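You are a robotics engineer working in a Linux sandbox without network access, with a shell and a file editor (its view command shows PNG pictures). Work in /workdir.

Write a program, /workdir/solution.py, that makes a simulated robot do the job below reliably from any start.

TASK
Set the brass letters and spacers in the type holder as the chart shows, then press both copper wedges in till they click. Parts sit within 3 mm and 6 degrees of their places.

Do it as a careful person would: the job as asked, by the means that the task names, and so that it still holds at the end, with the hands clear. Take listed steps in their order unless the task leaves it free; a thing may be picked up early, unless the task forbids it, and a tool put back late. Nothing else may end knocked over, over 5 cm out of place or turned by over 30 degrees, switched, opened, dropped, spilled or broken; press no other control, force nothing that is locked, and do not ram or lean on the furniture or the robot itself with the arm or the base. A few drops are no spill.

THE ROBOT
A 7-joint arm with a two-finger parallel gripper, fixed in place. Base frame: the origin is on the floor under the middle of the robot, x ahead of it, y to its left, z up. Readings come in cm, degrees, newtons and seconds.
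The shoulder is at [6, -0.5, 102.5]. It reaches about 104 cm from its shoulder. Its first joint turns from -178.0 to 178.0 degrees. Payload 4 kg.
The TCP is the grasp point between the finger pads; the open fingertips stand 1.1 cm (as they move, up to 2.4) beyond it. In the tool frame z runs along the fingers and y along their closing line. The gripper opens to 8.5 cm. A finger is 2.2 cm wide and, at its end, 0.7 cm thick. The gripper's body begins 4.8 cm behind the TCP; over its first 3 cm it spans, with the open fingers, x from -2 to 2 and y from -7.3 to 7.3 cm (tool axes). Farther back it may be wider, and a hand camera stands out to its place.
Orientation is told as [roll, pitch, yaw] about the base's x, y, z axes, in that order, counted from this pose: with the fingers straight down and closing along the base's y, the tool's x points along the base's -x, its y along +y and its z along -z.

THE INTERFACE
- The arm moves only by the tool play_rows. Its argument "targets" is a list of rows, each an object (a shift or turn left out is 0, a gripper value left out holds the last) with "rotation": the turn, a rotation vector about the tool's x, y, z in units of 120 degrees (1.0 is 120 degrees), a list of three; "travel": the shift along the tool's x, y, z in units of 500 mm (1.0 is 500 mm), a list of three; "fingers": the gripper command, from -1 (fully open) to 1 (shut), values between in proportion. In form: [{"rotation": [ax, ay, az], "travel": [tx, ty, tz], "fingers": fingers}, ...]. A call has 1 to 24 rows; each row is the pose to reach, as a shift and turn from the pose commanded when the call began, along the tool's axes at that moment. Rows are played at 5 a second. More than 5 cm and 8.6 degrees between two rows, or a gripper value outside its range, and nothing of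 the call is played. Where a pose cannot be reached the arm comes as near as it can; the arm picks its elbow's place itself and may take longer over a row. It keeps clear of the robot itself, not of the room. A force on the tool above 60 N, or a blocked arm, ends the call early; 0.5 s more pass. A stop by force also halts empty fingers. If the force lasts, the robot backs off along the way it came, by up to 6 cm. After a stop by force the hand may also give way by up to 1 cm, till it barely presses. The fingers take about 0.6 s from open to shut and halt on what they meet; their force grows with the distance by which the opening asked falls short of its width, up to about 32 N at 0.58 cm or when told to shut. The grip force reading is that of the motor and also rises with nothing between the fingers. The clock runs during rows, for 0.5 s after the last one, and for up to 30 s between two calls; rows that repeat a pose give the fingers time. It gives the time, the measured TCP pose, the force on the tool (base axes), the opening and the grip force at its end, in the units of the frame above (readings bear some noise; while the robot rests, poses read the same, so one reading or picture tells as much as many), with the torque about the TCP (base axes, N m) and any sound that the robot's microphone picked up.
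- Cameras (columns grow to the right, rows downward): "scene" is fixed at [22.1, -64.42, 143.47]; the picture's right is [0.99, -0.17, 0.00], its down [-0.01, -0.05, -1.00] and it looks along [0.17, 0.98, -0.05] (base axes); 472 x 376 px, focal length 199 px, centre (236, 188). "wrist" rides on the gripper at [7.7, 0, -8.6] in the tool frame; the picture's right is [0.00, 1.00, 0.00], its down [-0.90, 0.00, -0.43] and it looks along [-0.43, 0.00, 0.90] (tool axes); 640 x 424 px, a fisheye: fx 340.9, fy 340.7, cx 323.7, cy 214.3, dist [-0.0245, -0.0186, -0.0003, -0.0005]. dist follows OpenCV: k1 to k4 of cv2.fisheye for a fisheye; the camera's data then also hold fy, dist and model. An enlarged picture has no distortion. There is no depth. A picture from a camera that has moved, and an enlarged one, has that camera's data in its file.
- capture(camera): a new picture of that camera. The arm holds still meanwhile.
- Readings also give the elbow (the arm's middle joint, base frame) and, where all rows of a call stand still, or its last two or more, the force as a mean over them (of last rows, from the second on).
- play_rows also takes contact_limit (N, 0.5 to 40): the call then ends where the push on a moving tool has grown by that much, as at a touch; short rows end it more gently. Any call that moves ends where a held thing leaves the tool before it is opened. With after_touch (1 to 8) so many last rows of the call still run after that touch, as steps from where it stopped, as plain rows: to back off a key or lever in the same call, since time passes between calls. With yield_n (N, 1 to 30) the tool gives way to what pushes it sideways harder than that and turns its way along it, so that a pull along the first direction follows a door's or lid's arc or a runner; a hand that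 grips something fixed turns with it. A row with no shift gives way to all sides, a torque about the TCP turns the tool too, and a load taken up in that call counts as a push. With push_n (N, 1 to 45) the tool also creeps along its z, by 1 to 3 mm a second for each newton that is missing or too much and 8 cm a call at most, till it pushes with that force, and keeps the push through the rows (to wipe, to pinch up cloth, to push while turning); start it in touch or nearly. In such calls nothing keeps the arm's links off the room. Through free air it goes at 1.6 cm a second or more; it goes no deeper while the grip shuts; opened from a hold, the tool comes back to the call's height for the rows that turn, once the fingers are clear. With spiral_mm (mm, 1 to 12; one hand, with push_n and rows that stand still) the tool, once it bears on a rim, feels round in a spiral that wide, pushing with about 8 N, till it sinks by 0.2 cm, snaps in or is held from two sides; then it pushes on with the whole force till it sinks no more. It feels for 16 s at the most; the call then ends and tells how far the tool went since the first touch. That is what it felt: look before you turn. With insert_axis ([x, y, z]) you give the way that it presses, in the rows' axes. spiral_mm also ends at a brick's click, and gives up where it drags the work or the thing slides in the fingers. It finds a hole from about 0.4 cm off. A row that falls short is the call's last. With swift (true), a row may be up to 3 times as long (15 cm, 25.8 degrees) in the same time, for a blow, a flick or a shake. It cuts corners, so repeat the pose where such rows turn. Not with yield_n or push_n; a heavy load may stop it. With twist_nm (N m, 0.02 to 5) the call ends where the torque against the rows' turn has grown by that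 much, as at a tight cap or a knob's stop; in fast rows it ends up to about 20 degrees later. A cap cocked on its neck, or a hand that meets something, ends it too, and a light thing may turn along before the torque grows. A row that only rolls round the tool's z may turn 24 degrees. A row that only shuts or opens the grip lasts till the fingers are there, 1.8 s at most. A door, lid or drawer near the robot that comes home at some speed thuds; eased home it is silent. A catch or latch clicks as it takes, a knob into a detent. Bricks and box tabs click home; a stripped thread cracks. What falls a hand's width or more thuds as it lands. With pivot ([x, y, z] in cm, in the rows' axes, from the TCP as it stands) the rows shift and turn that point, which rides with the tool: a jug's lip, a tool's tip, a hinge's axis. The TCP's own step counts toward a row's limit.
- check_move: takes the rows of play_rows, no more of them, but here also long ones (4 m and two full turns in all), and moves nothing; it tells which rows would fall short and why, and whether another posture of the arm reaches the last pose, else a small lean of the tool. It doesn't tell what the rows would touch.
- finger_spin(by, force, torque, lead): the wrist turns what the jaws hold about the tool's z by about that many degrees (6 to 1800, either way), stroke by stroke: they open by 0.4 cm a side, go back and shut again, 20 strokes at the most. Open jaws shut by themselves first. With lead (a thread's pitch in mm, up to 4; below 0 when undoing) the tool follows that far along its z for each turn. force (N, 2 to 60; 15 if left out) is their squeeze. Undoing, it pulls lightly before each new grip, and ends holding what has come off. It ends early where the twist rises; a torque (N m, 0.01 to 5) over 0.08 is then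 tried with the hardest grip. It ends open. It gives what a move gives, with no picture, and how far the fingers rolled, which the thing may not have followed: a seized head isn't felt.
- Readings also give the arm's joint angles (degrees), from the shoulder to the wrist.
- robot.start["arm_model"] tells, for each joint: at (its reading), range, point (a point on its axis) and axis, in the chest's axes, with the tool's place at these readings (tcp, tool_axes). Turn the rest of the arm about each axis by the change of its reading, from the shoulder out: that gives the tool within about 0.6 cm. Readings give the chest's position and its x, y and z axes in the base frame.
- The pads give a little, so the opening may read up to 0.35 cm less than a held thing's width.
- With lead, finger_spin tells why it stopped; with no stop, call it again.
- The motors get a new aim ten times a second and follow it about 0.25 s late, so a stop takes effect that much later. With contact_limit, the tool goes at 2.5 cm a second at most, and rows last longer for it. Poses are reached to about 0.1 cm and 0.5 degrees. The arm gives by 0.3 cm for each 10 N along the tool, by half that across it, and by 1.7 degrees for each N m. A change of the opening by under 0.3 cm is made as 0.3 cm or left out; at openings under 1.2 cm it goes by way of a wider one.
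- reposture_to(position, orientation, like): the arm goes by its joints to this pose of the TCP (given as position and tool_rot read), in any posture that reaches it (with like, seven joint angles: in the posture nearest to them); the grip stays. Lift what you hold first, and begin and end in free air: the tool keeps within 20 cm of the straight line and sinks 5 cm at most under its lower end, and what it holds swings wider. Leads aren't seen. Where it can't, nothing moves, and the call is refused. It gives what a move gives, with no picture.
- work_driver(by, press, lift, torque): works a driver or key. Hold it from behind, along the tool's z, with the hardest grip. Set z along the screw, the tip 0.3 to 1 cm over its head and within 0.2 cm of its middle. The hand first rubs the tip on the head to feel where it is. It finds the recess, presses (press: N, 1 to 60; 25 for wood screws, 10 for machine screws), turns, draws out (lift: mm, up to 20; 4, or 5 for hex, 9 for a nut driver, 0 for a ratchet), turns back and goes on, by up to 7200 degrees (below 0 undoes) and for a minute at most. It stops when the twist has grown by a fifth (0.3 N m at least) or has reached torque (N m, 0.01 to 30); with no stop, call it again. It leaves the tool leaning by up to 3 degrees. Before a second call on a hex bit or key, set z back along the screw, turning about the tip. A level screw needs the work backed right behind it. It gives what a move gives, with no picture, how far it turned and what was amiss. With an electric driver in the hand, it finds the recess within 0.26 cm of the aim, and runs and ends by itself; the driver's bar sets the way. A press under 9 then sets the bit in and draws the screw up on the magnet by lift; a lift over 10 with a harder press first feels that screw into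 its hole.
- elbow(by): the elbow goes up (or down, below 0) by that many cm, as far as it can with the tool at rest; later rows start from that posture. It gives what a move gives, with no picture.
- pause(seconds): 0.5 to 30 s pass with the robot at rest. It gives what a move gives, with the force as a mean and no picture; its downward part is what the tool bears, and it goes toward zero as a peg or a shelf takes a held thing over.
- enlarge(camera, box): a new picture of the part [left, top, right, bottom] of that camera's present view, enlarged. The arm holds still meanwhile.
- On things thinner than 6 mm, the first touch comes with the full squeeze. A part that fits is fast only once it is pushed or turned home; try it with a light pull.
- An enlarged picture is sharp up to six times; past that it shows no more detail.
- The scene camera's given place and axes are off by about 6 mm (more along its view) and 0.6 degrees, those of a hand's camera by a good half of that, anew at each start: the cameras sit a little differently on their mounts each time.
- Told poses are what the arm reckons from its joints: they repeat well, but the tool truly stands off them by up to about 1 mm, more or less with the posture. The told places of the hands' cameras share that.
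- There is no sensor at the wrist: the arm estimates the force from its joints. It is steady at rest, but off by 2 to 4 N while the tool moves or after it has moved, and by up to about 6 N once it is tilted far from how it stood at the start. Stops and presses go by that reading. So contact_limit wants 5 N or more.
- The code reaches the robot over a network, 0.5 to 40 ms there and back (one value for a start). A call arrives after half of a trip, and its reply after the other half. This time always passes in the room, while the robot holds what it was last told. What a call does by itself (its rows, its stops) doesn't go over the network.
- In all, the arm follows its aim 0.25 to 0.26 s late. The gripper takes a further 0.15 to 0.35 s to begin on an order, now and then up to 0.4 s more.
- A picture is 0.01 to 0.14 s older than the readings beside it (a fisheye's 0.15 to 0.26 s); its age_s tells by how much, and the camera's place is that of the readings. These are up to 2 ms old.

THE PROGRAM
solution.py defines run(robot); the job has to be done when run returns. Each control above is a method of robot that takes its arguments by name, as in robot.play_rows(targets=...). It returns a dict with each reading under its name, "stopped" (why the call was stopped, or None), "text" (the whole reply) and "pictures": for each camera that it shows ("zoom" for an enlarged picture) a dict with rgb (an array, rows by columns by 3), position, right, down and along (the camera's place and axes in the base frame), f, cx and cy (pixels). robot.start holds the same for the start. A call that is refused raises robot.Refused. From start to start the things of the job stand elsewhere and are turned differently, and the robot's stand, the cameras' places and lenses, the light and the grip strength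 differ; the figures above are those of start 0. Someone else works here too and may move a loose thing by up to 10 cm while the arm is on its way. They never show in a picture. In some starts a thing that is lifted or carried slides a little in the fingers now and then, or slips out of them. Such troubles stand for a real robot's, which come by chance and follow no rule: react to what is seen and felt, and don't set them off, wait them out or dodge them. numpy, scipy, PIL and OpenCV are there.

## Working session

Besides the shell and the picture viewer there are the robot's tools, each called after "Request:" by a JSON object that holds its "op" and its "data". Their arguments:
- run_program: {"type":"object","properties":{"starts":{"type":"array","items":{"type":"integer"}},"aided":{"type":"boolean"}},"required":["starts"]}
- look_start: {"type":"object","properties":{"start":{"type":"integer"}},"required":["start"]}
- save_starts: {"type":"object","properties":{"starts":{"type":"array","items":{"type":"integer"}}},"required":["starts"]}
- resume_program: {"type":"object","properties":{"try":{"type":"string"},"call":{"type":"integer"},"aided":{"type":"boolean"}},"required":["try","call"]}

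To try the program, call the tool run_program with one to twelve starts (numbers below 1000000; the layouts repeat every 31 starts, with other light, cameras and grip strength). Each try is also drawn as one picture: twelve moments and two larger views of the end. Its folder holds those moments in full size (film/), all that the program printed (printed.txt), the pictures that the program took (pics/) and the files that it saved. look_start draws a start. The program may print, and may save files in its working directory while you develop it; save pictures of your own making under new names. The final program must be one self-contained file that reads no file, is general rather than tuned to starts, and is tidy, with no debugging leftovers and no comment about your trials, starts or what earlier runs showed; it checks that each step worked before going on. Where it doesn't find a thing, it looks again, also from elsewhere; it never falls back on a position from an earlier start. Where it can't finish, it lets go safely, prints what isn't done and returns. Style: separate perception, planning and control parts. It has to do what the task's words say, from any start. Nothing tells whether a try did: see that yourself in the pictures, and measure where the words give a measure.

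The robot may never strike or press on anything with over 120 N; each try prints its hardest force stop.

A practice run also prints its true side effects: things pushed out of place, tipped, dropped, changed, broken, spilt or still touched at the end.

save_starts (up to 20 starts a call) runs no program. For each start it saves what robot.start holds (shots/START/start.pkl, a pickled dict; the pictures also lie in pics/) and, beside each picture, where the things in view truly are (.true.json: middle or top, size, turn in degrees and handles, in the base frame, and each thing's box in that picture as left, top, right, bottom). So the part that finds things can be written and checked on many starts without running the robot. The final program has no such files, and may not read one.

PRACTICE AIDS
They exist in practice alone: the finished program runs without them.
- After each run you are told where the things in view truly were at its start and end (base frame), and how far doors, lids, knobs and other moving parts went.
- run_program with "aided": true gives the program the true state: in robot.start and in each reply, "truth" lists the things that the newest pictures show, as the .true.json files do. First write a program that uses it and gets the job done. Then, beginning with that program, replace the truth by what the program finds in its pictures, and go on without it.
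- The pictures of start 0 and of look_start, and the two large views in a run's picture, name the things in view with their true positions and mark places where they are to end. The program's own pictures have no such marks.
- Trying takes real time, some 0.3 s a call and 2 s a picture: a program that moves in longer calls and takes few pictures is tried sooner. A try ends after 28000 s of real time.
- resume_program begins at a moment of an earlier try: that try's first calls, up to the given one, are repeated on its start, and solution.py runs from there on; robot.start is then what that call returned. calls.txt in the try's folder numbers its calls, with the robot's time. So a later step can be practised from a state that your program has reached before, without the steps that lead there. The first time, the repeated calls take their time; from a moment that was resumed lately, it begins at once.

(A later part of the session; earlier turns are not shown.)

```bash
cd /workdir && ls && cat dev/clean.py && cmp solution.py tmp/final_v1.py && echo same && wc -l src/*.py
```

```text
dev
pics
runs
shots
solution.py
src
start0
tmp
import ast,glob,sys
src=''.join(open(f).read() for f in sorted(glob.glob('/workdir/src/*.py')))
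drop=set()
for n in ast.walk(ast.parse(src)):
    if isinstance(n,ast.Expr) and isinstance(n.value,ast.Call):
        f=n.value.func
        name=f.id if isinstance(f,ast.Name) else f.value.id if isinstance(f,ast.Attribute) and isinstance(f.value,ast.Name) else ''
        if name in ('TRACE','KEEP','SEAT','HEAR'): drop|=set(range(n.lineno,n.end_lineno+1))
out=''.join(l for i,l in enumerate(src.splitlines(True),1) if i not in drop)
ast.parse(out); assert not any(w in out for w in ('TRACE','KEEP','SEAT','HEAR'))
open(sys.argv[1] if len(sys.argv)>1 else '/workdir/solution.py','w').write(out)
same
   159 src/a1_model.py
   223 src/a2_things.py
   216 src/b1_view.py
   231 src/b2_find.py
   162 src/b3_parts.py
   131 src/b4_check.py
   527 src/c_plan.py
   174 src/d_control.py
   705 src/e_job.py
  2528 total
```

```bash
cd /workdir && cat dev/measure.py && cat dev/events.py && head -c 2500 tmp/ends.txt
```

```text
import numpy as np,sys
W=dict(s=1.4,w=1.6,A=1.95,D=1.5,E=1.35,H=1.65,M=2.1,N=1.8); slots=[]
for row,y in (('sDNAHsw',2.1525),('sEDAMsw',-2.1525)):
    e=-5.715
    for k in row: slots.append((k,e+W[k]/2,y)); e+=W[k]
for line in open(sys.argv[1]):
    h,*P=line.strip().split('|'); n,x,y,a=map(float,h.split()); c,s=np.cos(np.radians(a)),np.sin(np.radians(a)); used=set(); dm=am=0
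    for p in P:
        k,px,py,pa=p.split(); dx,dy=float(px)-x,float(py)-y; l=np.array([c*dx+s*dy+4.25,-s*dx+c*dy])
        d,i=min((np.hypot(*(l-sl[1:])),i) for i,sl in enumerate(slots) if sl[0]==k); used.add(i)
        per=180 if k in 'swHN' else 360; dm=max(dm,d); am=max(am,abs((float(pa)-a+per/2)%per-per/2))
    print(int(n),'slots',len(used),'worst mm %.1f'%(dm*10),'worst deg',am)
import glob,json,sys,numpy as np
for run in sorted(glob.glob('runs/02[45]_start*')):
    F=sorted([f for f in glob.glob(run+'/pics/*.json') if 'scene' not in f and 'true' not in f],key=lambda f:int(f.split('/')[-1].split('_')[0]))
    P=[(int(f.split('/')[-1].split('_')[0]),'zoom' in f,json.load(open(f))) for f in F]
    first=next(i for i,(n,z,j) in enumerate(P) if not z and j['position'][2]-88.5<23)
    wide=[(n,round(j['position'][2]-88.5)) for n,z,j in P[first:] if not z and j['position'][2]-88.5>24]
    slid=[P[i][0] for i in range(first,len(P)-2) if all(p[1] for p in P[i:i+3]) and P[i+1][0]==P[i][0]+1 and np.linalg.norm(np.subtract(P[i+2][2]['position'][:2],P[i][2]['position'][:2]))<1 and P[i+2][2]['f']>1.5*P[i][2]['f']]
    print(run,'wide looks',wide,'regrips',slid)
18 30.2 41.2 -45|s 22.1 46.2 135|D 24.1 44.2 -45|N 27.4 47.1 -45|A 25.4 43.0 -45|H 30.0 44.5 135|s 28.0 40.3 135|s 31.0 43.4 -45|E 23.1 45.2 -45|D 26.2 48.3 -45|A 28.7 45.7 -45|M 26.8 41.6 -45|s 25.2 49.3 -45|w 29.1 39.2 135|w 32.2 42.3 -45
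19 34.1 30.2 -44|s 28.9 38.2 -44|D 29.9 37.2 -44|N 31.1 36.1 136|A 32.5 34.7 -44|H 33.8 33.5 -44|s 25.9 35.1 136|s 34.9 32.5 136|E 26.9 34.1 -44|D 27.9 33.2 -44|A 29.2 32.0 -44|M 30.6 30.6 -44|s 31.9 29.3 -44|w 36.0 31.4 -44|w 33.1 28.3 136
20 29.4 36.0 -59|s 27.1 35.7 -60|D 27.2 43.9 -59|N 28.1 42.4 121|A 29.0 40.8 -59|H 30.0 39.3 -59|s 30.8 38.0 -59|s 26.5 45.1 121|E 23.5 41.7 -59|D 24.2 40.5 -59|A 25.1 39.0 -59|M 26.2 37.3 -59|s 22.8 42.9 -59|w 31.6 36.6 121|w 27.9 34.4 -59
21 30.1 34.2 -45|s 22.0 39.3 -45|D 26.2 41.3 -45|N 27.3 40.1 -45|A 28.6 38.7 -45|H 29.9 37.5 -45|s 27.9 33.4 134|s 30.9 36.4 135|E 23.0 38.3 -45|D 24.0 37.3 -45|A 25.2 36.0 -45|M 26.7 34.6 -45|s 25.1 42.3 -45|w 32.1 35.3 134|w 29.0 32.2 -45
22 37.3 34.1 -45|s 29.2 39.2 135|D 33.3 41.2 -45|N 34.4 40.0 135|A 35.8 38.7 -45|H 37.1 37.4 -45|s 35.1 33.3 134|s 38.1 36.3 135|E 30.2 38.2 -45|D 31.2 37.2 -45|A 32.4 35.9 -45|M 33.9 34.5 -46|s 32.3 42.2 -45|w 39.2 35.2 135|w 36.2 32.2 -45
23 33.8 44.7 -45|s 31.6 43.9 135|D 29.8 51.8 -45|N 30.9 50.6 -45|A 32.3 49.3 -45|H 33.6 48.0 135|s 25.7 49.8 135|s 28.7 52.8 -45|E 26.7 48.8 -45|D 27.7 47.8 -45|A 28.9 46.6 -45|M 30.4 45.1 -45|s 34.6 46.9 -45|w 32.7 42.8 135|w 35.7 45.8 -45
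24 20.9 41.0 -39|s 14.9 48.5 141|D 16.0 47.6 -39|N 17.4 46.6 -39|A 18.8 45.4 -39|H 20.2 44.3 141|s 12.3 45.1 -39|s 21.4 43.3 -39|E 13.3 44.2 -39|D 14.4 43.4 -39|A 15.8 42.3 -39|M 17.4 41.0 -39|s 18.7 39.9 141|w 22.6 42.3 141|w 20.0 39.0 142
25 28.5 38.4 -50|s 29.5 40.6 130|D 25.0 45.8 -50|N 26.1 44.5 -50|A 23.7 40.7 -50|H 28.5 41.7 -50|s 24.1 46.9 -50|s 26.2 37.8 -50|E 21.7 43.1 -50|D 22.6 42.0 -50|A 27.3 43.1 -50|M 25.0 39.1 -50|s 20.8 44.1 130|w 27.2 36.6 130|w 30.5 39.4 -50
26 33.8 30.6 -45|s 25.7 35.7 -45|D 29.8 37.7 -45|N 30.9 36.5 135|A 32.2 35.1 -45|H 33.5 33.9 -45|s 28.7 38.7 135|s 34.6 32.8 -45|E 26.7 34.7 -45|D 27.7 33.7 -45|A 28.9 32.5 -45|M 30.3 31.0 -45|s 31.6 29.8 -45|w 35.7 31.7 135|w 32.7 28.6 -45
27 42.5 29.7 126|s 44.8 30.1 -54|D 45.3 22.1 126|N 44.4 23.4 -54|A 47.0 27.1 126|H 42.2 26.4 -54|s 49.7 23.4 126|s 46.2 20.9 126|E 48.9 24.5 126|D 48.0 25.7 126|A 43.3 24.9 126|M 45.8 28.7 126|s 41.3 27.6 -54|w 43.9 31.4 126|w 40.4 28.9 -54
28 32.9 49.3 -47|s 25.1 54.7 133|D 27.0 52.6 -47|N 30.3 55.3 133|A 31.6 53.9 -47|H 32.8 52
```

```bash
cd /workdir && python3 dev/clean.py tmp/cand_v2.py && diff tmp/final_v1.py tmp/cand_v2.py; python3 dev/lint.py tmp/cand_v2.py; awk 'length>120' tmp/cand_v2.py | wc -l
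```

```text
687a688,695
> def track_holder(view, holder, hidden_by):
>     """The holder again, with the fit's quality. Few edges fix it along the channels, so a move has to be plain."""
>     steady, quality = fit_outline([view], HOLDER_OUTLINE, holder, np.array([0.1, 0.3, 0, 0, 0, 2]), 0.2,
>                                   hidden_by, axes=holder.R)
>     moved, better = fit_holder(view, holder, 0.6, 3, hidden_by, rise=0.0)
>     return (moved, better) if better > quality + 0.04 else (steady, quality)
> 
> 
1061c1069,1074
<     """The part between the pads, where it can shift and turn only in their plane; None if it isn't made out."""
---
>     """The part between the pads, where it can shift and turn only in their plane; None if it isn't made out.
> 
>     One picture leaves the depth unsure, so a fit counts for more if the part has hardly slid, or has only sunk.
>     """
>     axes = turn(UP, tool_angles(tool)[0])
> 
1063,1064c1076
<         pose, quality = fit_outline([view], part.kind.outline, pose, np.array(freedom), 0.2,
<                                     axes=tool.R, tolerance=0.025)
---
>         pose, quality = fit_outline([view], part.kind.outline, pose, np.array(freedom), 0.2, axes=axes, tolerance=0.025)
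1066c1078,1082
<         return found, (quality + glyph_score(view, found, 0.06)) / 2 if part.kind.strokes else quality
---
>         if part.kind.strokes:
>             quality = (quality + glyph_score(view, found, 0.06)) / 2
>         ahead, _, down = np.abs((pose.p - part.pose.p) @ axes)
>         tipped = np.degrees(Rotation.from_matrix(pose.R @ part.pose.R.T).magnitude())
>         return found, quality - min(0.3 * ahead + 0.1 * down + 0.01 * tipped, 0.14)
1071,1074c1087,1090
<     slid = [fitted(pose, [0.2, 0, 0.15, 0, 3, 0]) for pose in [part.pose] + [pose for _, pose in starts]]
<     steady, quality = fitted(part.pose, [0.2, 0, 0.01, 0, 0.3, 0])
<     found, best = max([(steady, quality + 0.1), *slid], key=lambda entry: entry[1])
<     return found if best > 0.6 else None
---
>     slid = [fitted(pose, [0.2, 0, 0.15, 0, 3, 0]) for _, pose in starts]
>     sunk = [fitted(part.pose.shifted(UP * -depth), [0.2, 0, 0.03, 0, 0.5, 0]) for depth in np.arange(0, 0.9, 0.15)]
>     found, merit = max(sunk + slid, key=lambda entry: entry[1])
>     return found if merit > 0.48 else None
1884c1900
<         holder, quality = fit_holder(view, self.bench.holder, 0.6, 3, hidden_by, rise=0.0)
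---
>         holder, quality = track_holder(view, self.bench.holder, hidden_by)
unused globals ['run']
unknown attrs ['Refused', 'capture', 'enlarge', 'equations', 'fun', 'neighbors', 'play_rows', 'reposture_to', 'simplices', 'start']
unused attrs []
0
```

```bash
cd /workdir && ls runs | sed 's/.*start//' | sort -n | uniq | tr '\n' ' '; ls shots | sort -n | tr '\n' ' '
```

```text
0 1 2 3 4 5 6 7 8 9 10 11 12 13 14 15 16 17 18 19 20 21 22 23 24 25 26 27 28 29 31 32 33 34 35 36 37 38 39 40 41 42 62 64 66 69 71 73 96 98 124 125 126 127 128 129 130 131 132 133 134 135 0 1 2 3 4 5 6 7 8 9 10 11 18 19 20 21 22 23 24 25 26 27 28 29 
```

```bash
cd /workdir && cp tmp/cand_v2.py solution.py && python3 -c "import solution" && wc -l solution.py
```

```text
2495 solution.py
```

Request:
{"op": "run_program", "data": {"starts": [30,310,313,315,317,319,323,326,329,331,335,337]}}

```text
start 30: the program ran to its end; ended at 902 s after 539 calls; force stops 0; side effects: none; picture: runs/027_start30/film.png
truly, at the start (base frame, cm): type holder middle [41.3, 35.5, 89.5], turned -51.0 degrees; spacer middle [38.5, 61.3, 89.5], turned 165.0 degrees; letter d block middle [30.3, 35.1, 89.7], turned 17.0 degrees; letter n block middle [55.0, 27.2, 89.7], turned 20.0 degrees; letter h block middle [58.6, 4.8, 89.7], turned 51.0 degrees; spacer middle [40.3, 25.2, 89.5], turned -115.0 degrees; spacer middle [54.4, 12.1, 89.5], turned 82.0 degrees; letter e block middle [33.0, 67.8, 89.7], turned 76.0 degrees; letter d block middle [48.8, 21.8, 89.7], turned 78.0 degrees; letter a block middle [19.7, 59.3, 90.2], turned -129.0 degrees; letter m block middle [29.0, 55.0, 90.2], turned 33.0 degrees; spacer middle [51.8, 36.6, 89.5], turned -5.0 degrees; copper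 wedge middle [11.3, 56.1, 89.3], turned -111.0 degrees; copper wedge middle [79.1, 17.3, 89.3], turned -21.0 degrees; letter o block middle [30.0, 49.7, 90.2], turned 133.0 degrees; type tray middle [25.9, 53.5, 88.9], turned -45.0 degrees
truly, at the end (base frame, cm): type holder middle [41.3, 35.5, 89.5], turned -51.0 degrees; spacer middle [33.8, 41.4, 90.5], turned 129.0 degrees; letter d block middle [38.1, 43.0, 90.7], turned -51.0 degrees; letter n block middle [39.1, 41.7, 90.7], turned -52.0 degrees; letter a block middle [40.3, 40.2, 90.7], turned -52.0 degrees; letter h block middle [41.4, 38.8, 90.7], turned 128.0 degrees; spacer middle [42.3, 37.6, 90.5], turned 128.0 degrees; spacer middle [39.0, 34.9, 90.5], turned 128.0 degrees; letter e block middle [34.7, 40.3, 90.7], turned -51.0 degrees; letter d block middle [35.6, 39.2, 90.7], turned -52.0 degrees; letter a block middle [36.6, 37.9, 90.7], turned -52.0 degrees; letter m block middle [37.9, 36.3, 90.7], turned -52.0 degrees; spacer middle [37.2, 44.1, 90.5], turned -51.0 degrees; copper wedge middle [43.3, 36.4, 90.5], turned -51.0 degrees; copper wedge middle [40.0, 33.7, 90.5], turned -51.0 degrees; letter o block middle [30.0, 49.7, 90.2], turned 133.0 degrees
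truly, parts that move: gauge lift key slides from 0 (shut) to 16 (open) mm: -0 at the start, -0 to -0 on the way, -0 at the end; gauge foot slides from 0 (shut) to 16 (open) mm: -0 at the start, -0 to -0 on the way, -0 at the end; top drawer slides from 0 (shut) to 475 (open) mm: 0 at the start, 0 to 0 on the way, 0 at the end; lever punch ram slides from 0 (shut) to 36 (open) mm: -0 at the start, -0 to -0 on the way, -0 at the end; second drawer slides from 0 (shut) to 475 (open) mm: 0 at the start, 0 to 0 on the way, 0 at the end; hot stamping press ram slides from 0 (shut) to 65 (open) mm: -0 at the start, -0 to -0 on the way, -0 at the end; hot press switch turns from 0 (shut) to 50 (open) degrees: -0 at the start, -0 to -0 on the way, -0 at the end; temperature dial turns from 0 (shut) to 120 (open) degrees: 0 at the start, 0 to 0 on the way, 0 at the end
Both rows are set and both wedges have clicked.

start 310: the program ran to its end; ended at 924 s after 537 calls; force stops 0; side effects: none; picture: runs/027_start310/film.png
truly, at the start (base frame, cm): type holder middle [38.4, 40.5, 89.5], turned -47.0 degrees; spacer middle [19.4, 56.6, 90.0], turned -5.0 degrees; letter d block middle [15.6, 69.1, 89.7], turned 50.0 degrees; letter n block middle [67.5, 16.6, 90.2], turned -125.0 degrees; letter a block middle [15.4, 49.9, 89.7], turned -113.0 degrees; letter h block middle [49.1, 30.9, 89.7], turned -87.0 degrees; spacer middle [52.8, 31.2, 89.2], turned 149.0 degrees; spacer middle [37.1, 31.6, 89.5], turned 46.0 degrees; letter e block middle [15.2, 74.4, 89.7], turned 70.0 degrees; letter a block middle [28.3, 37.9, 89.7], turned 74.0 degrees; letter m block middle [42.0, 23.9, 89.7], turned -44.0 degrees; spacer middle [66.2, 20.2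, 90.0], turned -138.0 degrees; copper wedge middle [28.0, 71.5, 89.3], turned 5.0 degrees; copper wedge middle [73.8, 20.2, 89.3], turned -44.0 degrees; letter l block middle [58.9, 27.2, 90.2], turned -49.0 degrees; type tray middle [59.5, 20.0, 88.9], turned -45.0 degrees
truly, at the end (base frame, cm): type holder middle [40.7, 43.5, 89.5], turned -48.0 degrees; spacer middle [41.6, 45.7, 90.5], turned -48.0 degrees; letter d block middle [37.0, 50.8, 90.7], turned -48.0 degrees; letter n block middle [38.1, 49.6, 90.7], turned -48.0 degrees; letter a block middle [35.9, 45.6, 90.7], turned -48.0 degrees; letter h block middle [40.6, 46.8, 90.7], turned -48.0 degrees; spacer middle [38.4, 42.8, 90.5], turned -48.0 degrees; spacer middle [36.0, 51.8, 90.5], turned -48.0 degrees; letter e block middle [33.8, 47.9, 90.7], turned -48.0 degrees; letter d block middle [34.7, 46.9, 90.7], turned -48.0 degrees; letter a block middle [39.4, 48.2, 90.7], turned -48.0 degrees; letter m block middle [37.2, 44.1, 90.7], turned -48.0 degrees; spacer middle [32.8, 48.9, 90.5], turned 132.0 degrees; copper wedge middle [42.7, 44.6, 90.5], turned 132.0 degrees; copper wedge middle [39.5, 41.6, 90.5], turned 133.0 degrees; letter o block middle [26.5, 53.3, 90.2], turned 133.0 degrees
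truly, parts that move: gauge lift key slides from 0 (shut) to 16 (open) mm: -0 at the start, -0 to -0 on the way, -0 at the end; gauge foot slides from 0 (shut) to 16 (open) mm: -0 at the start, -0 to -0 on the way, -0 at the end; top drawer slides from 0 (shut) to 475 (open) mm: 0 at the start, 0 to 0 on the way, 0 at the end; second drawer slides from 0 (shut) to 475 (open) mm: 0 at the start, 0 to 0 on the way, 0 at the end; hot stamping press ram slides from 0 (shut) to 65 (open) mm: -0 at the start, -0 to -0 on the way, -0 at the end; burnishing wheel turns from 0 (shut) to 360 (open) degrees: 0 at the start, 0 to 0 on the way, 0 at the end; burnisher switch turns from 0 (shut) to 50 (open) degrees: -0 at the start, -0 to -0 on the way, -0 at the end; lever punch ram slides from 0 (shut) to 36 (open) mm: -0 at the start, -0 to -0 on the way, -0 at the end
Both rows are set and both wedges have clicked.

start 313: the program ran to its end; ended at 926 s after 549 calls; force stops 0; side effects: none; picture: runs/027_start313/film.png
truly, at the start (base frame, cm): type holder middle [43.2, 45.0, 89.5], turned -44.0 degrees; spacer middle [8.9, 63.0, 89.5], turned 135.0 degrees; letter d block middle [38.7, 64.9, 89.7], turned -66.0 degrees; letter n block middle [52.8, 19.4, 89.7], turned 175.0 degrees; letter a block middle [35.2, 72.4, 89.7], turned 69.0 degrees; letter h block middle [50.8, 29.9, 90.2], turned 18.0 degrees; spacer middle [41.7, 33.0, 89.5], turned -135.0 degrees; spacer middle [60.8, 28.2, 90.0], turned -17.0 degrees; letter e block middle [39.4, 36.9, 89.7], turned -129.0 degrees; letter d block middle [77.6, 29.9, 89.7], turned -172.0 degrees; letter a block middle [35.9, 38.7, 89.7], turned 66.0 degrees; letter m block middle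 [14.4, 59.8, 89.7], turned -4.0 degrees; spacer middle [56.3, 23.6, 90.0], turned 137.0 degrees; copper wedge middle [25.7, 51.1, 89.3], turned 161.0 degrees; copper wedge middle [44.9, 26.7, 89.3], turned 163.0 degrees
truly, at the end (base frame, cm): type holder middle [43.2, 45.0, 89.5], turned -44.0 degrees; spacer middle [41.0, 44.2, 90.5], turned 136.0 degrees; letter d block middle [37.1, 48.0, 90.7], turned -44.0 degrees; letter n block middle [40.3, 50.9, 90.7], turned 136.0 degrees; letter a block middle [38.3, 46.8, 90.7], turned -44.0 degrees; letter h block middle [42.9, 48.3, 90.7], turned -44.0 degrees; spacer middle [38.1, 53.0, 90.5], turned 136.0 degrees; spacer middle [44.0, 47.2, 90.5], turned -44.0 degrees; letter e block middle [36.1, 49.0, 90.7], turned -44.0 degrees; letter d block middle [39.1, 52.0, 90.7], turned -44.0 degrees; letter a block middle [41.6, 49.5, 90.7], turned -44.0 degrees; letter m block middle [39.8, 45.4, 90.7], turned -44.0 degrees; spacer middle [35.1, 50.0, 90.5], turned 136.0 degrees; copper wedge middle [45.1, 46.1, 90.5], turned 136.0 degrees; copper wedge middle [42.1, 43.1, 90.5], turned -44.0 degrees; setting chart middle [59.7, 49.8, 94.1], turned -45.0 degrees
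truly, parts that move: gauge lift key slides from 0 (shut) to 16 (open) mm: -0 at the start, -0 to -0 on the way, -0 at the end; gauge foot slides from 0 (shut) to 16 (open) mm: -0 at the start, -0 to -0 on the way, -0 at the end; top drawer slides from 0 (shut) to 475 (open) mm: 0 at the start, 0 to 0 on the way, 0 at the end; hot stamping press ram slides from 0 (shut) to 65 (open) mm: -0 at the start, -0 to -0 on the way, -0 at the end; burnishing wheel turns from 0 (shut) to 360 (open) degrees: 0 at the start, 0 to 0 on the way, 0 at the end
Both rows are set and both wedges have clicked.

start 315: the program ran to its end; ended at 1022 s after 584 calls; force stops 0; side effects: none; picture: runs/027_start315/film.png
truly, at the start (base frame, cm): type holder middle [40.9, 44.7, 89.5], turned -45.0 degrees; spacer middle [37.2, 58.3, 89.5], turned 74.0 degrees; letter d block middle [30.4, 44.1, 89.7], turned 145.0 degrees; letter n block middle [41.4, 32.1, 89.7], turned -130.0 degrees; letter a block middle [19.2, 52.5, 89.7], turned 102.0 degrees; letter h block middle [52.5, 42.5, 89.7], turned -46.0 degrees; spacer middle [39.0, 36.3, 89.5], turned -54.0 degrees; spacer middle [69.2, 26.3, 90.0], turned -165.0 degrees; letter e block middle [31.6, 71.3, 89.7], turned 72.0 degrees; letter d block middle [46.4, 49.8, 89.7], turned -86.0 degrees; letter a block middle [42.6, 65.6, 89.7], turned -6.0 degrees; letter m block middle [14.3, 71.7, 89.7], turned 40.0 degrees; spacer middle [59.8, 30.1, 90.0], turned 79.0 degrees; copper wedge middle [8.6, 76.9, 89.3], turned -34.0 degrees; copper wedge middle [53.3, 27.5, 89.8], turned 54.0 degrees; type tray middle [59.5, 27.0, 88.9], turned -45.0 degrees
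truly, at the end (base frame, cm): type holder middle [40.9, 44.7, 89.5], turned -45.0 degrees; spacer middle [35.8, 52.8, 90.5], turned -45.0 degrees; letter d block middle [34.8, 47.8, 90.7], turned -45.0 degrees; letter n block middle [38.0, 50.6, 90.7], turned 135.0 degrees; letter a block middle [36.0, 46.6, 90.7], turned -45.0 degrees; letter h block middle [40.6, 48.0, 90.7], turned -45.0 degrees; spacer middle [41.7, 47.0, 90.5], turned -45.0 degrees; spacer middle [38.7, 43.9, 90.5], turned -45.0 degrees; letter e block middle [33.7, 48.8, 90.7], turned -45.0 degrees; letter d block middle [36.8, 51.8, 90.7], turned -45.0 degrees; letter a block middle [39.3, 49.3, 90.7], turned -45.0 degrees; letter m block middle [37.4, 45.1, 90.7], turned -45.0 degrees; spacer middle [32.8, 49.8, 90.5], turned 135.0 degrees; copper wedge middle [39.8, 42.8, 90.5], turned 135.0 degrees; copper wedge middle [42.8, 45.8, 90.5], turned -45.0 degrees; letter o block middle [26.5, 60.3, 90.2], turned 133.0 degrees
truly, parts that move: gauge lift key slides from 0 (shut) to 16 (open) mm: -0 at the start, -0 to -0 on the way, -0 at the end; gauge foot slides from 0 (shut) to 16 (open) mm: -0 at the start, -0 to -0 on the way, -0 at the end; top drawer slides from 0 (shut) to 475 (open) mm: 0 at the start, 0 to 0 on the way, 0 at the end; temperature dial turns from 0 (shut) to 120 (open) degrees: 0 at the start, 0 to 0 on the way, 0 at the end; lever punch ram slides from 0 (shut) to 36 (open) mm: -0 at the start, -0 to -0 on the way, -0 at the end; hot stamping press ram slides from 0 (shut) to 65 (open) mm: -0 at the start, -0 to -0 on the way, -0 at the end; burnisher switch turns from 0 (shut) to 50 (open) degrees: -0 at the start, -0 to -0 on the way, -0 at the end; hot press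 switch turns from 0 (shut) to 50 (open) degrees: -0 at the start, -0 to -0 on the way, -0 at the end
Both rows are set and both wedges have clicked.

start 317: the program ran to its end; ended at 851 s after 509 calls; force stops 0; side effects: none; picture: runs/027_start317/film.png
truly, at the start (base frame, cm): type holder middle [33.3, 33.4, 89.5], turned -93.0 degrees; spacer middle [21.8, 69.2, 89.5], turned -173.0 degrees; letter d block middle [9.8, 60.7, 89.7], turned 35.0 degrees; letter n block middle [47.2, 27.9, 89.7], turned 95.0 degrees; letter a block middle [17.8, 39.5, 89.7], turned -103.0 degrees; letter h block middle [68.9, 19.6, 89.7], turned -102.0 degrees; spacer middle [61.0, 12.4, 90.0], turned -29.0 degrees; spacer middle [45.6, 11.5, 89.5], turned -9.0 degrees; letter e block middle [1.2, 59.4, 89.7], turned -123.0 degrees; letter d block middle [43.8, 21.0, 89.7], turned 169.0 degrees; letter a block middle [51.0, 31.1, 89.7], turned 18.0 degrees; letter m block middle [30.0, 59.9, 89.7], turned 28.0 degrees; spacer middle [66.5, 9.0, 89.5], turned -152.0 degrees; copper wedge middle [34.6, 57.3, 89.3], turned 33.0 degrees; copper wedge middle [72.2, 16.7, 89.3], turned 7.0 degrees; letter o block middle [23.0, 49.7, 90.2], turned 133.0 degrees
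truly, at the end (base frame, cm): type holder middle [33.3, 33.4, 89.5], turned -93.0 degrees; spacer middle [35.5, 34.3, 90.5], turned -93.0 degrees; letter d block middle [31.5, 40.0, 90.7], turned -93.0 degrees; letter n block middle [35.7, 39.5, 90.7], turned 87.0 degrees; letter a block middle [35.6, 37.6, 90.7], turned -93.0 degrees; letter h block middle [35.6, 35.8, 90.7], turned -93.0 degrees; spacer middle [31.6, 42.8, 90.5], turned 87.0 degrees; spacer middle [35.9, 42.6, 90.5], turned -93.0 degrees; letter e block middle [31.6, 41.4, 90.7], turned -93.0 degrees; letter d block middle [35.8, 41.1, 90.7], turned -93.0 degrees; letter a block middle [31.4, 38.3, 90.7], turned -93.0 degrees; letter m block middle [31.3, 36.2, 90.7], turned -93.0 degrees; spacer middle [31.2, 34.5, 90.5], turned -93.0 degrees; copper wedge middle [35.4, 32.7, 90.5], turned 87.0 degrees; copper wedge middle [31.1, 32.9, 90.5], turned 87.0 degrees; letter o block middle [23.0, 49.7, 90.2], turned 133.0 degrees
truly, parts that move: gauge foot slides from 0 (shut) to 16 (open) mm: -0 at the start, -0 to -0 on the way, -0 at the end; gauge lift key slides from 0 (shut) to 16 (open) mm: -0 at the start, -0 to -0 on the way, -0 at the end
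Both rows are set and both wedges have clicked.

start 319: the program ran to its end; ended at 935 s after 555 calls; force stops 0; side effects: none; picture: runs/027_start319/film.png
truly, at the start (base frame, cm): type holder middle [39.4, 32.2, 89.5], turned -46.0 degrees; spacer middle [21.6, 49.9, 90.0], turned 54.0 degrees; letter n block middle [72.8, 15.1, 89.7], turned -152.0 degrees; letter a block middle [33.3, 60.4, 89.7], turned 117.0 degrees; letter h block middle [70.7, 5.8, 89.7], turned 160.0 degrees; spacer middle [52.7, 23.7, 89.5], turned -31.0 degrees; spacer middle [67.5, 12.9, 90.0], turned 70.0 degrees; letter e block middle [32.2, 54.1, 89.7], turned 34.0 degrees; letter a block middle [14.0, 58.3, 89.7], turned -99.0 degrees; letter m block middle [38.7, 50.9, 89.7], turned -99.0 degrees; spacer middle [32.1, 28.5, 89.5], turned 19.0 degrees; copper wedge middle [21.7, 35.1, 89.3], turned -68.0 degrees; copper wedge middle [46.0, 36.3, 89.3], turned -165.0 degrees; letter l block middle [58.9, 20.2, 90.2], turned -49.0 degrees; setting chart middle [59.7, 35.6, 94.1], turned -45.0 degrees; type tray middle [59.5, 12.9, 88.9], turned -45.0 degrees
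truly, at the end (base frame, cm): type holder middle [39.4, 32.2, 89.5], turned -46.0 degrees; spacer middle [31.4, 37.4, 90.5], turned -46.0 degrees; letter d block middle [35.5, 39.3, 90.7], turned -46.0 degrees; letter n block middle [36.7, 38.2, 90.7], turned -46.0 degrees; letter a block middle [38.0, 36.8, 90.7], turned -46.0 degrees; letter h block middle [39.2, 35.5, 90.7], turned -46.0 degrees; spacer middle [40.3, 34.4, 90.5], turned -46.0 degrees; spacer middle [37.2, 31.4, 90.5], turned 134.0 degrees; letter e block middle [32.4, 36.4, 90.7], turned -46.0 degrees; letter d block middle [33.4, 35.4, 90.7], turned -46.0 degrees; letter a block middle [34.6, 34.1, 90.7], turned -46.0 degrees; letter m block middle [36.0, 32.7, 90.7], turned -46.0 degrees; spacer middle [34.5, 40.4, 90.5], turned -46.0 degrees; copper wedge middle [38.3, 30.3, 90.5], turned 132.0 degrees; copper wedge middle [41.4, 33.3, 90.5], turned -47.0 degrees; letter o block middle [26.5, 46.2, 90.2], turned 133.0 degrees
truly, parts that move: gauge lift key slides from 0 (shut) to 16 (open) mm: -0 at the start, -0 to -0 on the way, -0 at the end; gauge foot slides from 0 (shut) to 16 (open) mm: -0 at the start, -0 to -0 on the way, -0 at the end; top drawer slides from 0 (shut) to 475 (open) mm: 0 at the start, 0 to 0 on the way, 0 at the end; lever punch ram slides from 0 (shut) to 36 (open) mm: -0 at the start, -0 to -0 on the way, -0 at the end; second drawer slides from 0 (shut) to 475 (open) mm: 0 at the start, 0 to 0 on the way, 0 at the end; hot press switch turns from 0 (shut) to 50 (open) degrees: -0 at the start, -0 to -0 on the way, -0 at the end; temperature dial turns from 0 (shut) to 120 (open) degrees: 0 at the start, 0 to 0 on the way, 0 at the end; hot stamping press ram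 slides from 0 (shut) to 65 (open) mm: -0 at the start, -0 to -0 on the way, -0 at the end
Both rows are set and both wedges have clicked.

start 323: the program ran to its end; ended at 1026 s after 616 calls; force stops 0; side effects: none; picture: runs/027_start323/film.png
truly, at the start (base frame, cm): type holder middle [38.2, 31.8, 89.5], turned -47.0 degrees; spacer middle [38.8, 47.7, 89.5], turned 152.0 degrees; letter d block middle [40.8, 40.4, 89.7], turned 111.0 degrees; letter n block middle [66.4, 1.8, 89.7], turned 154.0 degrees; letter a block middle [17.7, 66.3, 89.7], turned -86.0 degrees; letter h block middle [66.0, 7.2, 90.2], turned 134.0 degrees; spacer middle [74.3, 17.4, 89.5], turned 121.0 degrees; spacer middle [61.9, 18.3, 90.0], turned -135.0 degrees; letter e block middle [32.3, 25.4, 89.7], turned -128.0 degrees; letter d block middle [38.6, 20.3, 89.7], turned -154.0 degrees; letter a block middle [25.6, 33.8, 89.7], turned 151.0 degrees; letter m block middle [29.8, 29.6, 89.7], turned -121.0 degrees; spacer middle [48.8, 32.2, 89.5], turned -116.0 degrees; copper wedge middle [29.1, 50.7, 89.8], turned 14.0 degrees; copper wedge middle [43.6, 15.2, 89.3], turned -20.0 degrees; letter o block middle [26.5, 46.2, 90.2], turned 133.0 degrees
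truly, at the end (base frame, cm): type holder middle [38.2, 31.8, 89.5], turned -47.0 degrees; spacer middle [33.4, 40.1, 90.5], turned 133.0 degrees; letter d block middle [34.4, 39.1, 90.7], turned -47.0 degrees; letter n block middle [35.5, 37.8, 90.7], turned 133.0 degrees; letter a block middle [33.3, 33.9, 90.7], turned -47.0 degrees; letter h block middle [38.0, 35.1, 90.7], turned 133.0 degrees; spacer middle [35.9, 31.1, 90.5], turned 133.0 degrees; spacer middle [30.3, 37.2, 90.5], turned 133.0 degrees; letter e block middle [31.2, 36.2, 90.7], turned -47.0 degrees; letter d block middle [32.2, 35.1, 90.7], turned -47.0 degrees; letter a block middle [36.8, 36.5, 90.7], turned -47.0 degrees; letter m block middle [34.7, 32.4, 90.7], turned -47.0 degrees; spacer middle [39.1, 34.0, 90.5], turned 133.0 degrees; copper wedge middle [40.1, 32.9, 90.5], turned 133.0 degrees; copper wedge middle [37.0, 29.9, 90.5], turned -47.0 degrees; letter o block middle [26.5, 46.2, 90.2], turned 133.0 degrees
truly, parts that move: gauge lift key slides from 0 (shut) to 16 (open) mm: -0 at the start, -0 to -0 on the way, -0 at the end; gauge foot slides from 0 (shut) to 16 (open) mm: -0 at the start, -0 to -0 on the way, -0 at the end; top drawer slides from 0 (shut) to 475 (open) mm: 0 at the start, 0 to 0 on the way, 0 at the end; lever punch ram slides from 0 (shut) to 36 (open) mm: -0 at the start, -0 to -0 on the way, -0 at the end; second drawer slides from 0 (shut) to 475 (open) mm: 0 at the start, 0 to 0 on the way, 0 at the end; hot stamping press ram slides from 0 (shut) to 65 (open) mm: -0 at the start, -0 to -0 on the way, -0 at the end; lever punch lever turns from 0 (shut) to 90 (open) degrees: -0 at the start, -0 to -0 on the way, -0 at the end; burnisher switch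 turns from 0 (shut) to 50 (open) degrees: -0 at the start, -0 to -0 on the way, -0 at the end
Both rows are set and both wedges have clicked.

start 326: the program ran to its end; ended at 1047 s after 630 calls; force stops 0; side effects: none; picture: runs/027_start326/film.png
truly, at the start (base frame, cm): type holder middle [37.7, 35.7, 89.5], turned -44.0 degrees; letter d block middle [13.7, 49.7, 90.2], turned -69.0 degrees; letter n block middle [59.3, 2.5, 89.7], turned 97.0 degrees; letter a block middle [20.7, 55.1, 90.2], turned 90.0 degrees; letter h block middle [55.9, 18.4, 90.2], turned 60.0 degrees; spacer middle [49.7, 27.0, 89.5], turned 121.0 degrees; spacer middle [40.6, 21.5, 89.5], turned -150.0 degrees; letter e block middle [37.3, 54.6, 89.7], turned -146.0 degrees; letter d block middle [71.1, 18.9, 89.7], turned -39.0 degrees; letter a block middle [33.4, 52.2, 89.7], turned -176.0 degrees; letter m block middle [19.4, 71.3, 89.7], turned -110.0 degrees; spacer middle [32.8, 25.4, 89.5], turned 144.0 degrees; copper wedge middle [22.9, 68.0, 89.3], turned -85.0 degrees; copper wedge middle [63.1, 18.4, 89.8], turned 144.0 degrees; type tray middle [56.0, 16.4, 88.9], turned -45.0 degrees; letter l block middle [55.4, 23.7, 90.2], turned -49.0 degrees
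truly, at the end (base frame, cm): type holder middle [37.7, 35.7, 89.5], turned -44.0 degrees; spacer middle [35.5, 34.8, 90.5], turned -44.0 degrees; letter d block middle [33.5, 42.6, 90.7], turned -44.0 degrees; letter n block middle [34.7, 41.5, 90.7], turned 136.0 degrees; letter a block middle [32.7, 37.4, 90.7], turned -44.0 degrees; letter h block middle [37.4, 39.0, 90.7], turned -44.0 degrees; spacer middle [29.5, 40.6, 90.5], turned 136.0 degrees; spacer middle [32.5, 43.7, 90.5], turned 136.0 degrees; letter e block middle [30.4, 39.6, 90.7], turned -44.0 degrees; letter d block middle [31.5, 38.6, 90.7], turned -44.0 degrees; letter a block middle [36.0, 40.2, 90.7], turned -44.0 degrees; letter m block middle [34.2, 36.0, 90.7], turned -44.0 degrees; spacer middle [38.5, 37.9, 90.5], turned 136.0 degrees; copper wedge middle [39.6, 36.8, 90.5], turned 136.0 degrees; copper wedge middle [36.6, 33.7, 90.5], turned 136.0 degrees; letter o block middle [23.0, 49.7, 90.2], turned 133.0 degrees
truly, parts that move: gauge lift key slides from 0 (shut) to 16 (open) mm: -0 at the start, -0 to -0 on the way, -0 at the end; gauge foot slides from 0 (shut) to 16 (open) mm: -0 at the start, -0 to -0 on the way, -0 at the end; top drawer slides from 0 (shut) to 475 (open) mm: 0 at the start, 0 to 0 on the way, 0 at the end; hot press switch turns from 0 (shut) to 50 (open) degrees: -0 at the start, -0 to -0 on the way, -0 at the end; temperature dial turns from 0 (shut) to 120 (open) degrees: 0 at the start, 0 to 0 on the way, 0 at the end; burnisher switch turns from 0 (shut) to 50 (open) degrees: -0 at the start, -0 to -0 on the way, -0 at the end; burnishing wheel turns from 0 (shut) to 360 (open) degrees: 0 at the start, 0 to 0 on the way, 0 at the end
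Both rows are set and both wedges have clicked.

start 329: the program ran to its end; ended at 779 s after 476 calls; force stops 0; side effects: none; picture: runs/027_start329/film.png
truly, at the start (base frame, cm): type holder middle [34.1, 30.2, 89.5], turned -44.0 degrees; spacer middle [26.6, 43.0, 89.5], turned 72.0 degrees; letter d block middle [28.4, 51.3, 89.7], turned 128.0 degrees; letter n block middle [48.6, 24.9, 89.7], turned 124.0 degrees; letter a block middle [21.2, 32.7, 89.7], turned -108.0 degrees; letter h block middle [47.2, 3.0, 89.7], turned 8.0 degrees; spacer middle [69.5, 16.7, 89.5], turned 74.0 degrees; letter e block middle [25.1, 28.0, 89.7], turned 100.0 degrees; letter d block middle [60.1, 12.0, 90.2], turned -76.0 degrees; letter a block middle [34.2, 18.9, 89.7], turned 138.0 degrees; letter m block middle [-0.4, 56.1, 89.7], turned 69.0 degrees; spacer middle [63.1, 7.6, 89.5], turned 8.0 degrees; copper wedge middle [27.5, 25.0, 89.3], turned -33.0 degrees; copper wedge middle [52.4, 7.7, 89.8], turned 63.0 degrees; letter o block middle [19.4, 46.2, 90.2], turned 133.0 degrees; type tray middle [15.3, 50.0, 88.9], turned -45.0 degrees
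truly, at the end (base frame, cm): type holder middle [34.1, 30.2, 89.5], turned -44.0 degrees; spacer middle [28.9, 38.2, 90.5], turned -44.0 degrees; letter d block middle [29.9, 37.2, 90.7], turned -44.0 degrees; letter n block middle [31.2, 36.1, 90.7], turned 136.0 degrees; letter a block middle [32.5, 34.7, 90.7], turned -44.0 degrees; letter h block middle [33.8, 33.5, 90.7], turned -44.0 degrees; spacer middle [31.9, 29.4, 90.5], turned 136.0 degrees; spacer middle [34.9, 32.4, 90.5], turned 136.0 degrees; letter e block middle [26.9, 34.1, 90.7], turned -44.0 degrees; letter d block middle [27.9, 33.1, 90.7], turned -44.0 degrees; letter a block middle [29.2, 32.0, 90.7], turned -44.0 degrees; letter m block middle [30.7, 30.6, 90.7], turned -44.0 degrees; spacer middle [25.9, 35.1, 90.5], turned -44.0 degrees; copper wedge middle [36.0, 31.4, 90.5], turned -44.0 degrees; copper wedge middle [33.1, 28.3, 90.5], turned -44.0 degrees; letter o block middle [19.4, 46.2, 90.2], turned 133.0 degrees
truly, parts that move: gauge lift key slides from 0 (shut) to 16 (open) mm: -0 at the start, -0 to -0 on the way, -0 at the end; gauge foot slides from 0 (shut) to 16 (open) mm: -0 at the start, -0 to -0 on the way, -0 at the end; top drawer slides from 0 (shut) to 475 (open) mm: 0 at the start, 0 to 0 on the way, 0 at the end; burnishing wheel turns from 0 (shut) to 360 (open) degrees: 0 at the start, 0 to 0 on the way, 0 at the end; burnisher switch turns from 0 (shut) to 50 (open) degrees: -0 at the start, -0 to -0 on the way, -0 at the end; hot stamping press ram slides from 0 (shut) to 65 (open) mm: -0 at the start, -0 to -0 on the way, -0 at the end
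Both rows are set and both wedges have clicked.

start 331: the program ran to its end; ended at 918 s after 540 calls; force stops 0; side effects: none; picture: runs/027_start331/film.png
truly, at the start (base frame, cm): type holder middle [30.3, 34.1, 89.5], turned -45.0 degrees; spacer middle [8.8, 71.1, 89.5], turned -84.0 degrees; letter d block middle [20.6, 52.3, 90.2], turned -164.0 degrees; letter n block middle [66.0, 18.7, 89.7], turned 159.0 degrees; letter a block middle [19.2, 33.0, 89.7], turned 111.0 degrees; letter h block middle [43.0, 31.1, 89.7], turned 59.0 degrees; spacer middle [62.8, 15.5, 89.5], turned 161.0 degrees; spacer middle [47.0, 9.5, 90.0], turned 94.0 degrees; letter e block middle [5.7, 46.3, 89.7], turned -5.0 degrees; letter d block middle [28.8, 23.3, 89.7], turned -125.0 degrees; letter a block middle [2.2, 65.8, 89.7], turned 158.0 degrees; letter m block middle [14.6, 37.7, 89.7], turned 86.0 degrees; spacer middle [23.9, 28.3, 89.5], turned 60.0 degrees; copper wedge middle [10.9, 60.8, 89.8], turned -99.0 degrees; copper wedge middle [50.7, 2.3, 89.3], turned 37.0 degrees; letter l block middle [48.1, 22.3, 90.2], turned -53.0 degrees
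truly, at the end (base frame, cm): type holder middle [30.2, 34.1, 89.5], turned -45.0 degrees; spacer middle [22.1, 39.1, 90.5], turned -45.0 degrees; letter d block middle [24.1, 37.2, 90.7], turned -45.0 degrees; letter n block middle [27.4, 40.0, 90.7], turned -45.0 degrees; letter a block middle [28.7, 38.7, 90.7], turned -45.0 degrees; letter h block middle [30.0, 37.4, 90.7], turned -45.0 degrees; spacer middle [28.0, 33.3, 90.5], turned 135.0 degrees; spacer middle [31.1, 36.3, 90.5], turned 135.0 degrees; letter e block middle [23.1, 38.2, 90.7], turned -45.0 degrees; letter d block middle [26.2, 41.2, 90.7], turned -45.0 degrees; letter a block middle [25.4, 36.0, 90.7], turned -45.0 degrees; letter m block middle [26.8, 34.5, 90.7], turned -45.0 degrees; spacer middle [25.2, 42.2, 90.5], turned -45.0 degrees; copper wedge middle [32.2, 35.2, 90.5], turned 134.0 degrees; copper wedge middle [29.1, 32.2, 90.5], turned -45.0 degrees; letter o block middle [15.9, 49.7, 90.2], turned 133.0 degrees
truly, parts that move: gauge lift key slides from 0 (shut) to 16 (open) mm: -0 at the start, -0 to -0 on the way, -0 at the end
Both rows are set and both wedges have clicked.

start 335: the program ran to its end; ended at 913 s after 550 calls; force stops 0; side effects: none; picture: runs/027_start335/film.png
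truly, at the start (base frame, cm): type holder middle [28.5, 38.4, 89.5], turned -50.0 degrees; spacer middle [27.7, 60.9, 89.5], turned 109.0 degrees; letter d block middle [30.9, 63.1, 89.7], turned -43.0 degrees; letter n block middle [60.3, 17.5, 89.7], turned -11.0 degrees; letter a block middle [4.9, 53.2, 89.7], turned 129.0 degrees; letter h block middle [54.7, 13.6, 89.7], turned -144.0 degrees; spacer middle [34.2, 45.8, 89.5], turned -71.0 degrees; spacer middle [64.3, 24.0, 89.5], turned 21.0 degrees; letter e block middle [17.9, 75.8, 89.7], turned 31.0 degrees; letter d block middle [45.0, 20.9, 90.2], turned -70.0 degrees; letter a block middle [26.9, 54.4, 89.7], turned 15.0 degrees; letter m block middle [-6.0, 66.3, 89.7], turned 69.0 degrees; spacer middle [53.0, 20.5, 90.0], turned 139.0 degrees; copper wedge middle [7.3, 75.8, 89.3], turned -109.0 degrees; copper wedge middle [34.7, 23.0, 89.3], turned -41.0 degrees; type tray middle [48.9, 23.5, 88.9], turned -45.0 degrees
truly, at the end (base frame, cm): type holder middle [28.5, 38.4, 89.5], turned -50.0 degrees; spacer middle [29.5, 40.6, 90.5], turned 130.0 degrees; letter d block middle [25.0, 45.8, 90.7], turned -50.0 degrees; letter n block middle [26.1, 44.6, 90.7], turned -50.0 degrees; letter a block middle [23.7, 40.7, 90.7], turned -50.0 degrees; letter h block middle [28.5, 41.7, 90.7], turned 129.0 degrees; spacer middle [24.1, 46.9, 90.5], turned -50.0 degrees; spacer middle [26.2, 37.8, 90.5], turned -50.0 degrees; letter e block middle [21.7, 43.1, 90.7], turned -50.0 degrees; letter d block middle [22.6, 42.0, 90.7], turned -50.0 degrees; letter a block middle [27.3, 43.1, 90.7], turned -50.0 degrees; letter m block middle [25.1, 39.2, 90.7], turned -50.0 degrees; spacer middle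 [20.8, 44.1, 90.5], turned 130.0 degrees; copper wedge middle [27.2, 36.6, 90.5], turned 130.0 degrees; copper wedge middle [30.5, 39.4, 90.5], turned -50.0 degrees; letter o block middle [15.9, 56.8, 90.2], turned 133.0 degrees
truly, parts that move: gauge lift key slides from 0 (shut) to 16 (open) mm: -0 at the start, -0 to -0 on the way, -0 at the end; gauge foot slides from 0 (shut) to 16 (open) mm: -0 at the start, -0 to -0 on the way, -0 at the end; top drawer slides from 0 (shut) to 475 (open) mm: 0 at the start, 0 to 0 on the way, 0 at the end; hot stamping press ram slides from 0 (shut) to 65 (open) mm: -0 at the start, -0 to -0 on the way, -0 at the end; hot press switch turns from 0 (shut) to 50 (open) degrees: -0 at the start, -0 to -0 on the way, -0 at the end; burnisher switch turns from 0 (shut) to 50 (open) degrees: -0 at the start, -0 to -0 on the way, -0 at the end
Both rows are set and both wedges have clicked.

start 337: the program ran to its end; ended at 841 s after 497 calls; force stops 0; side effects: none; picture: runs/027_start337/film.png
truly, at the start (base frame, cm): type holder middle [42.4, 29.7, 89.5], turned 126.0 degrees; spacer middle [29.0, 58.2, 89.5], turned -46.0 degrees; letter d block middle [40.9, 49.8, 89.7], turned 114.0 degrees; letter n block middle [57.4, 12.3, 90.2], turned -79.0 degrees; letter a block middle [35.1, 56.0, 89.7], turned -40.0 degrees; letter h block middle [57.1, 1.9, 89.7], turned -118.0 degrees; spacer middle [59.0, 7.7, 90.0], turned 112.0 degrees; spacer middle [44.1, 15.2, 89.5], turned 107.0 degrees; letter e block middle [12.6, 47.0, 89.7], turned 31.0 degrees; letter d block middle [74.4, 15.1, 89.7], turned -21.0 degrees; letter a block middle [30.7, 38.1, 89.7], turned 56.0 degrees;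 letter m block middle [35.1, 43.1, 89.7], turned -153.0 degrees; spacer middle [52.0, 16.1, 90.0], turned -125.0 degrees; copper wedge middle [26.8, 35.1, 89.3], turned 106.0 degrees; copper wedge middle [34.6, 23.3, 89.3], turned 13.0 degrees
truly, at the end (base frame, cm): type holder middle [42.4, 29.7, 89.5], turned 126.0 degrees; spacer middle [29.0, 58.2, 89.5], turned -46.0 degrees; letter d block middle [47.2, 55.2, 89.7], turned 116.0 degrees; letter a block middle [35.1, 56.0, 89.7], turned -40.0 degrees; letter e block middle [48.8, 24.5, 90.7], turned 126.0 degrees; letter a block middle [43.2, 24.9, 90.7], turned 126.0 degrees; letter m block middle [35.1, 43.1, 89.7], turned -153.0 degrees; spacer middle [41.3, 27.6, 90.5], turned -54.0 degrees; copper wedge middle [26.8, 35.1, 89.3], turned 106.0 degrees; copper wedge middle [34.6, 23.3, 89.3], turned 13.0 degrees; type tray middle [22.4, 50.0, 88.9], turned -45.0 degrees; letter o block middle [26.5, 46.2, 90.2], turned 133.0 degrees; wooden edge slicker middle [51.1, 58.8, 89.7], turned -43.0 degrees
truly, parts that move: gauge lift key slides from 0 (shut) to 16 (open) mm: -0 at the start, -0 to -0 on the way, -0 at the end; top drawer slides from 0 (shut) to 475 (open) mm: 0 at the start, 0 to 0 on the way, 0 at the end; gauge foot slides from 0 (shut) to 16 (open) mm: -0 at the start, -0 to -0 on the way, -0 at the end
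Not done: wedge of row 1 is not set; the wedge of row 1 has not clicked; D of row 2 is not set; A of row 2 is not set; M of row 2 is not set; spacer of row 2 is not set; wedge of row 2 is not set; the wedge of row 2 has not clicked
```

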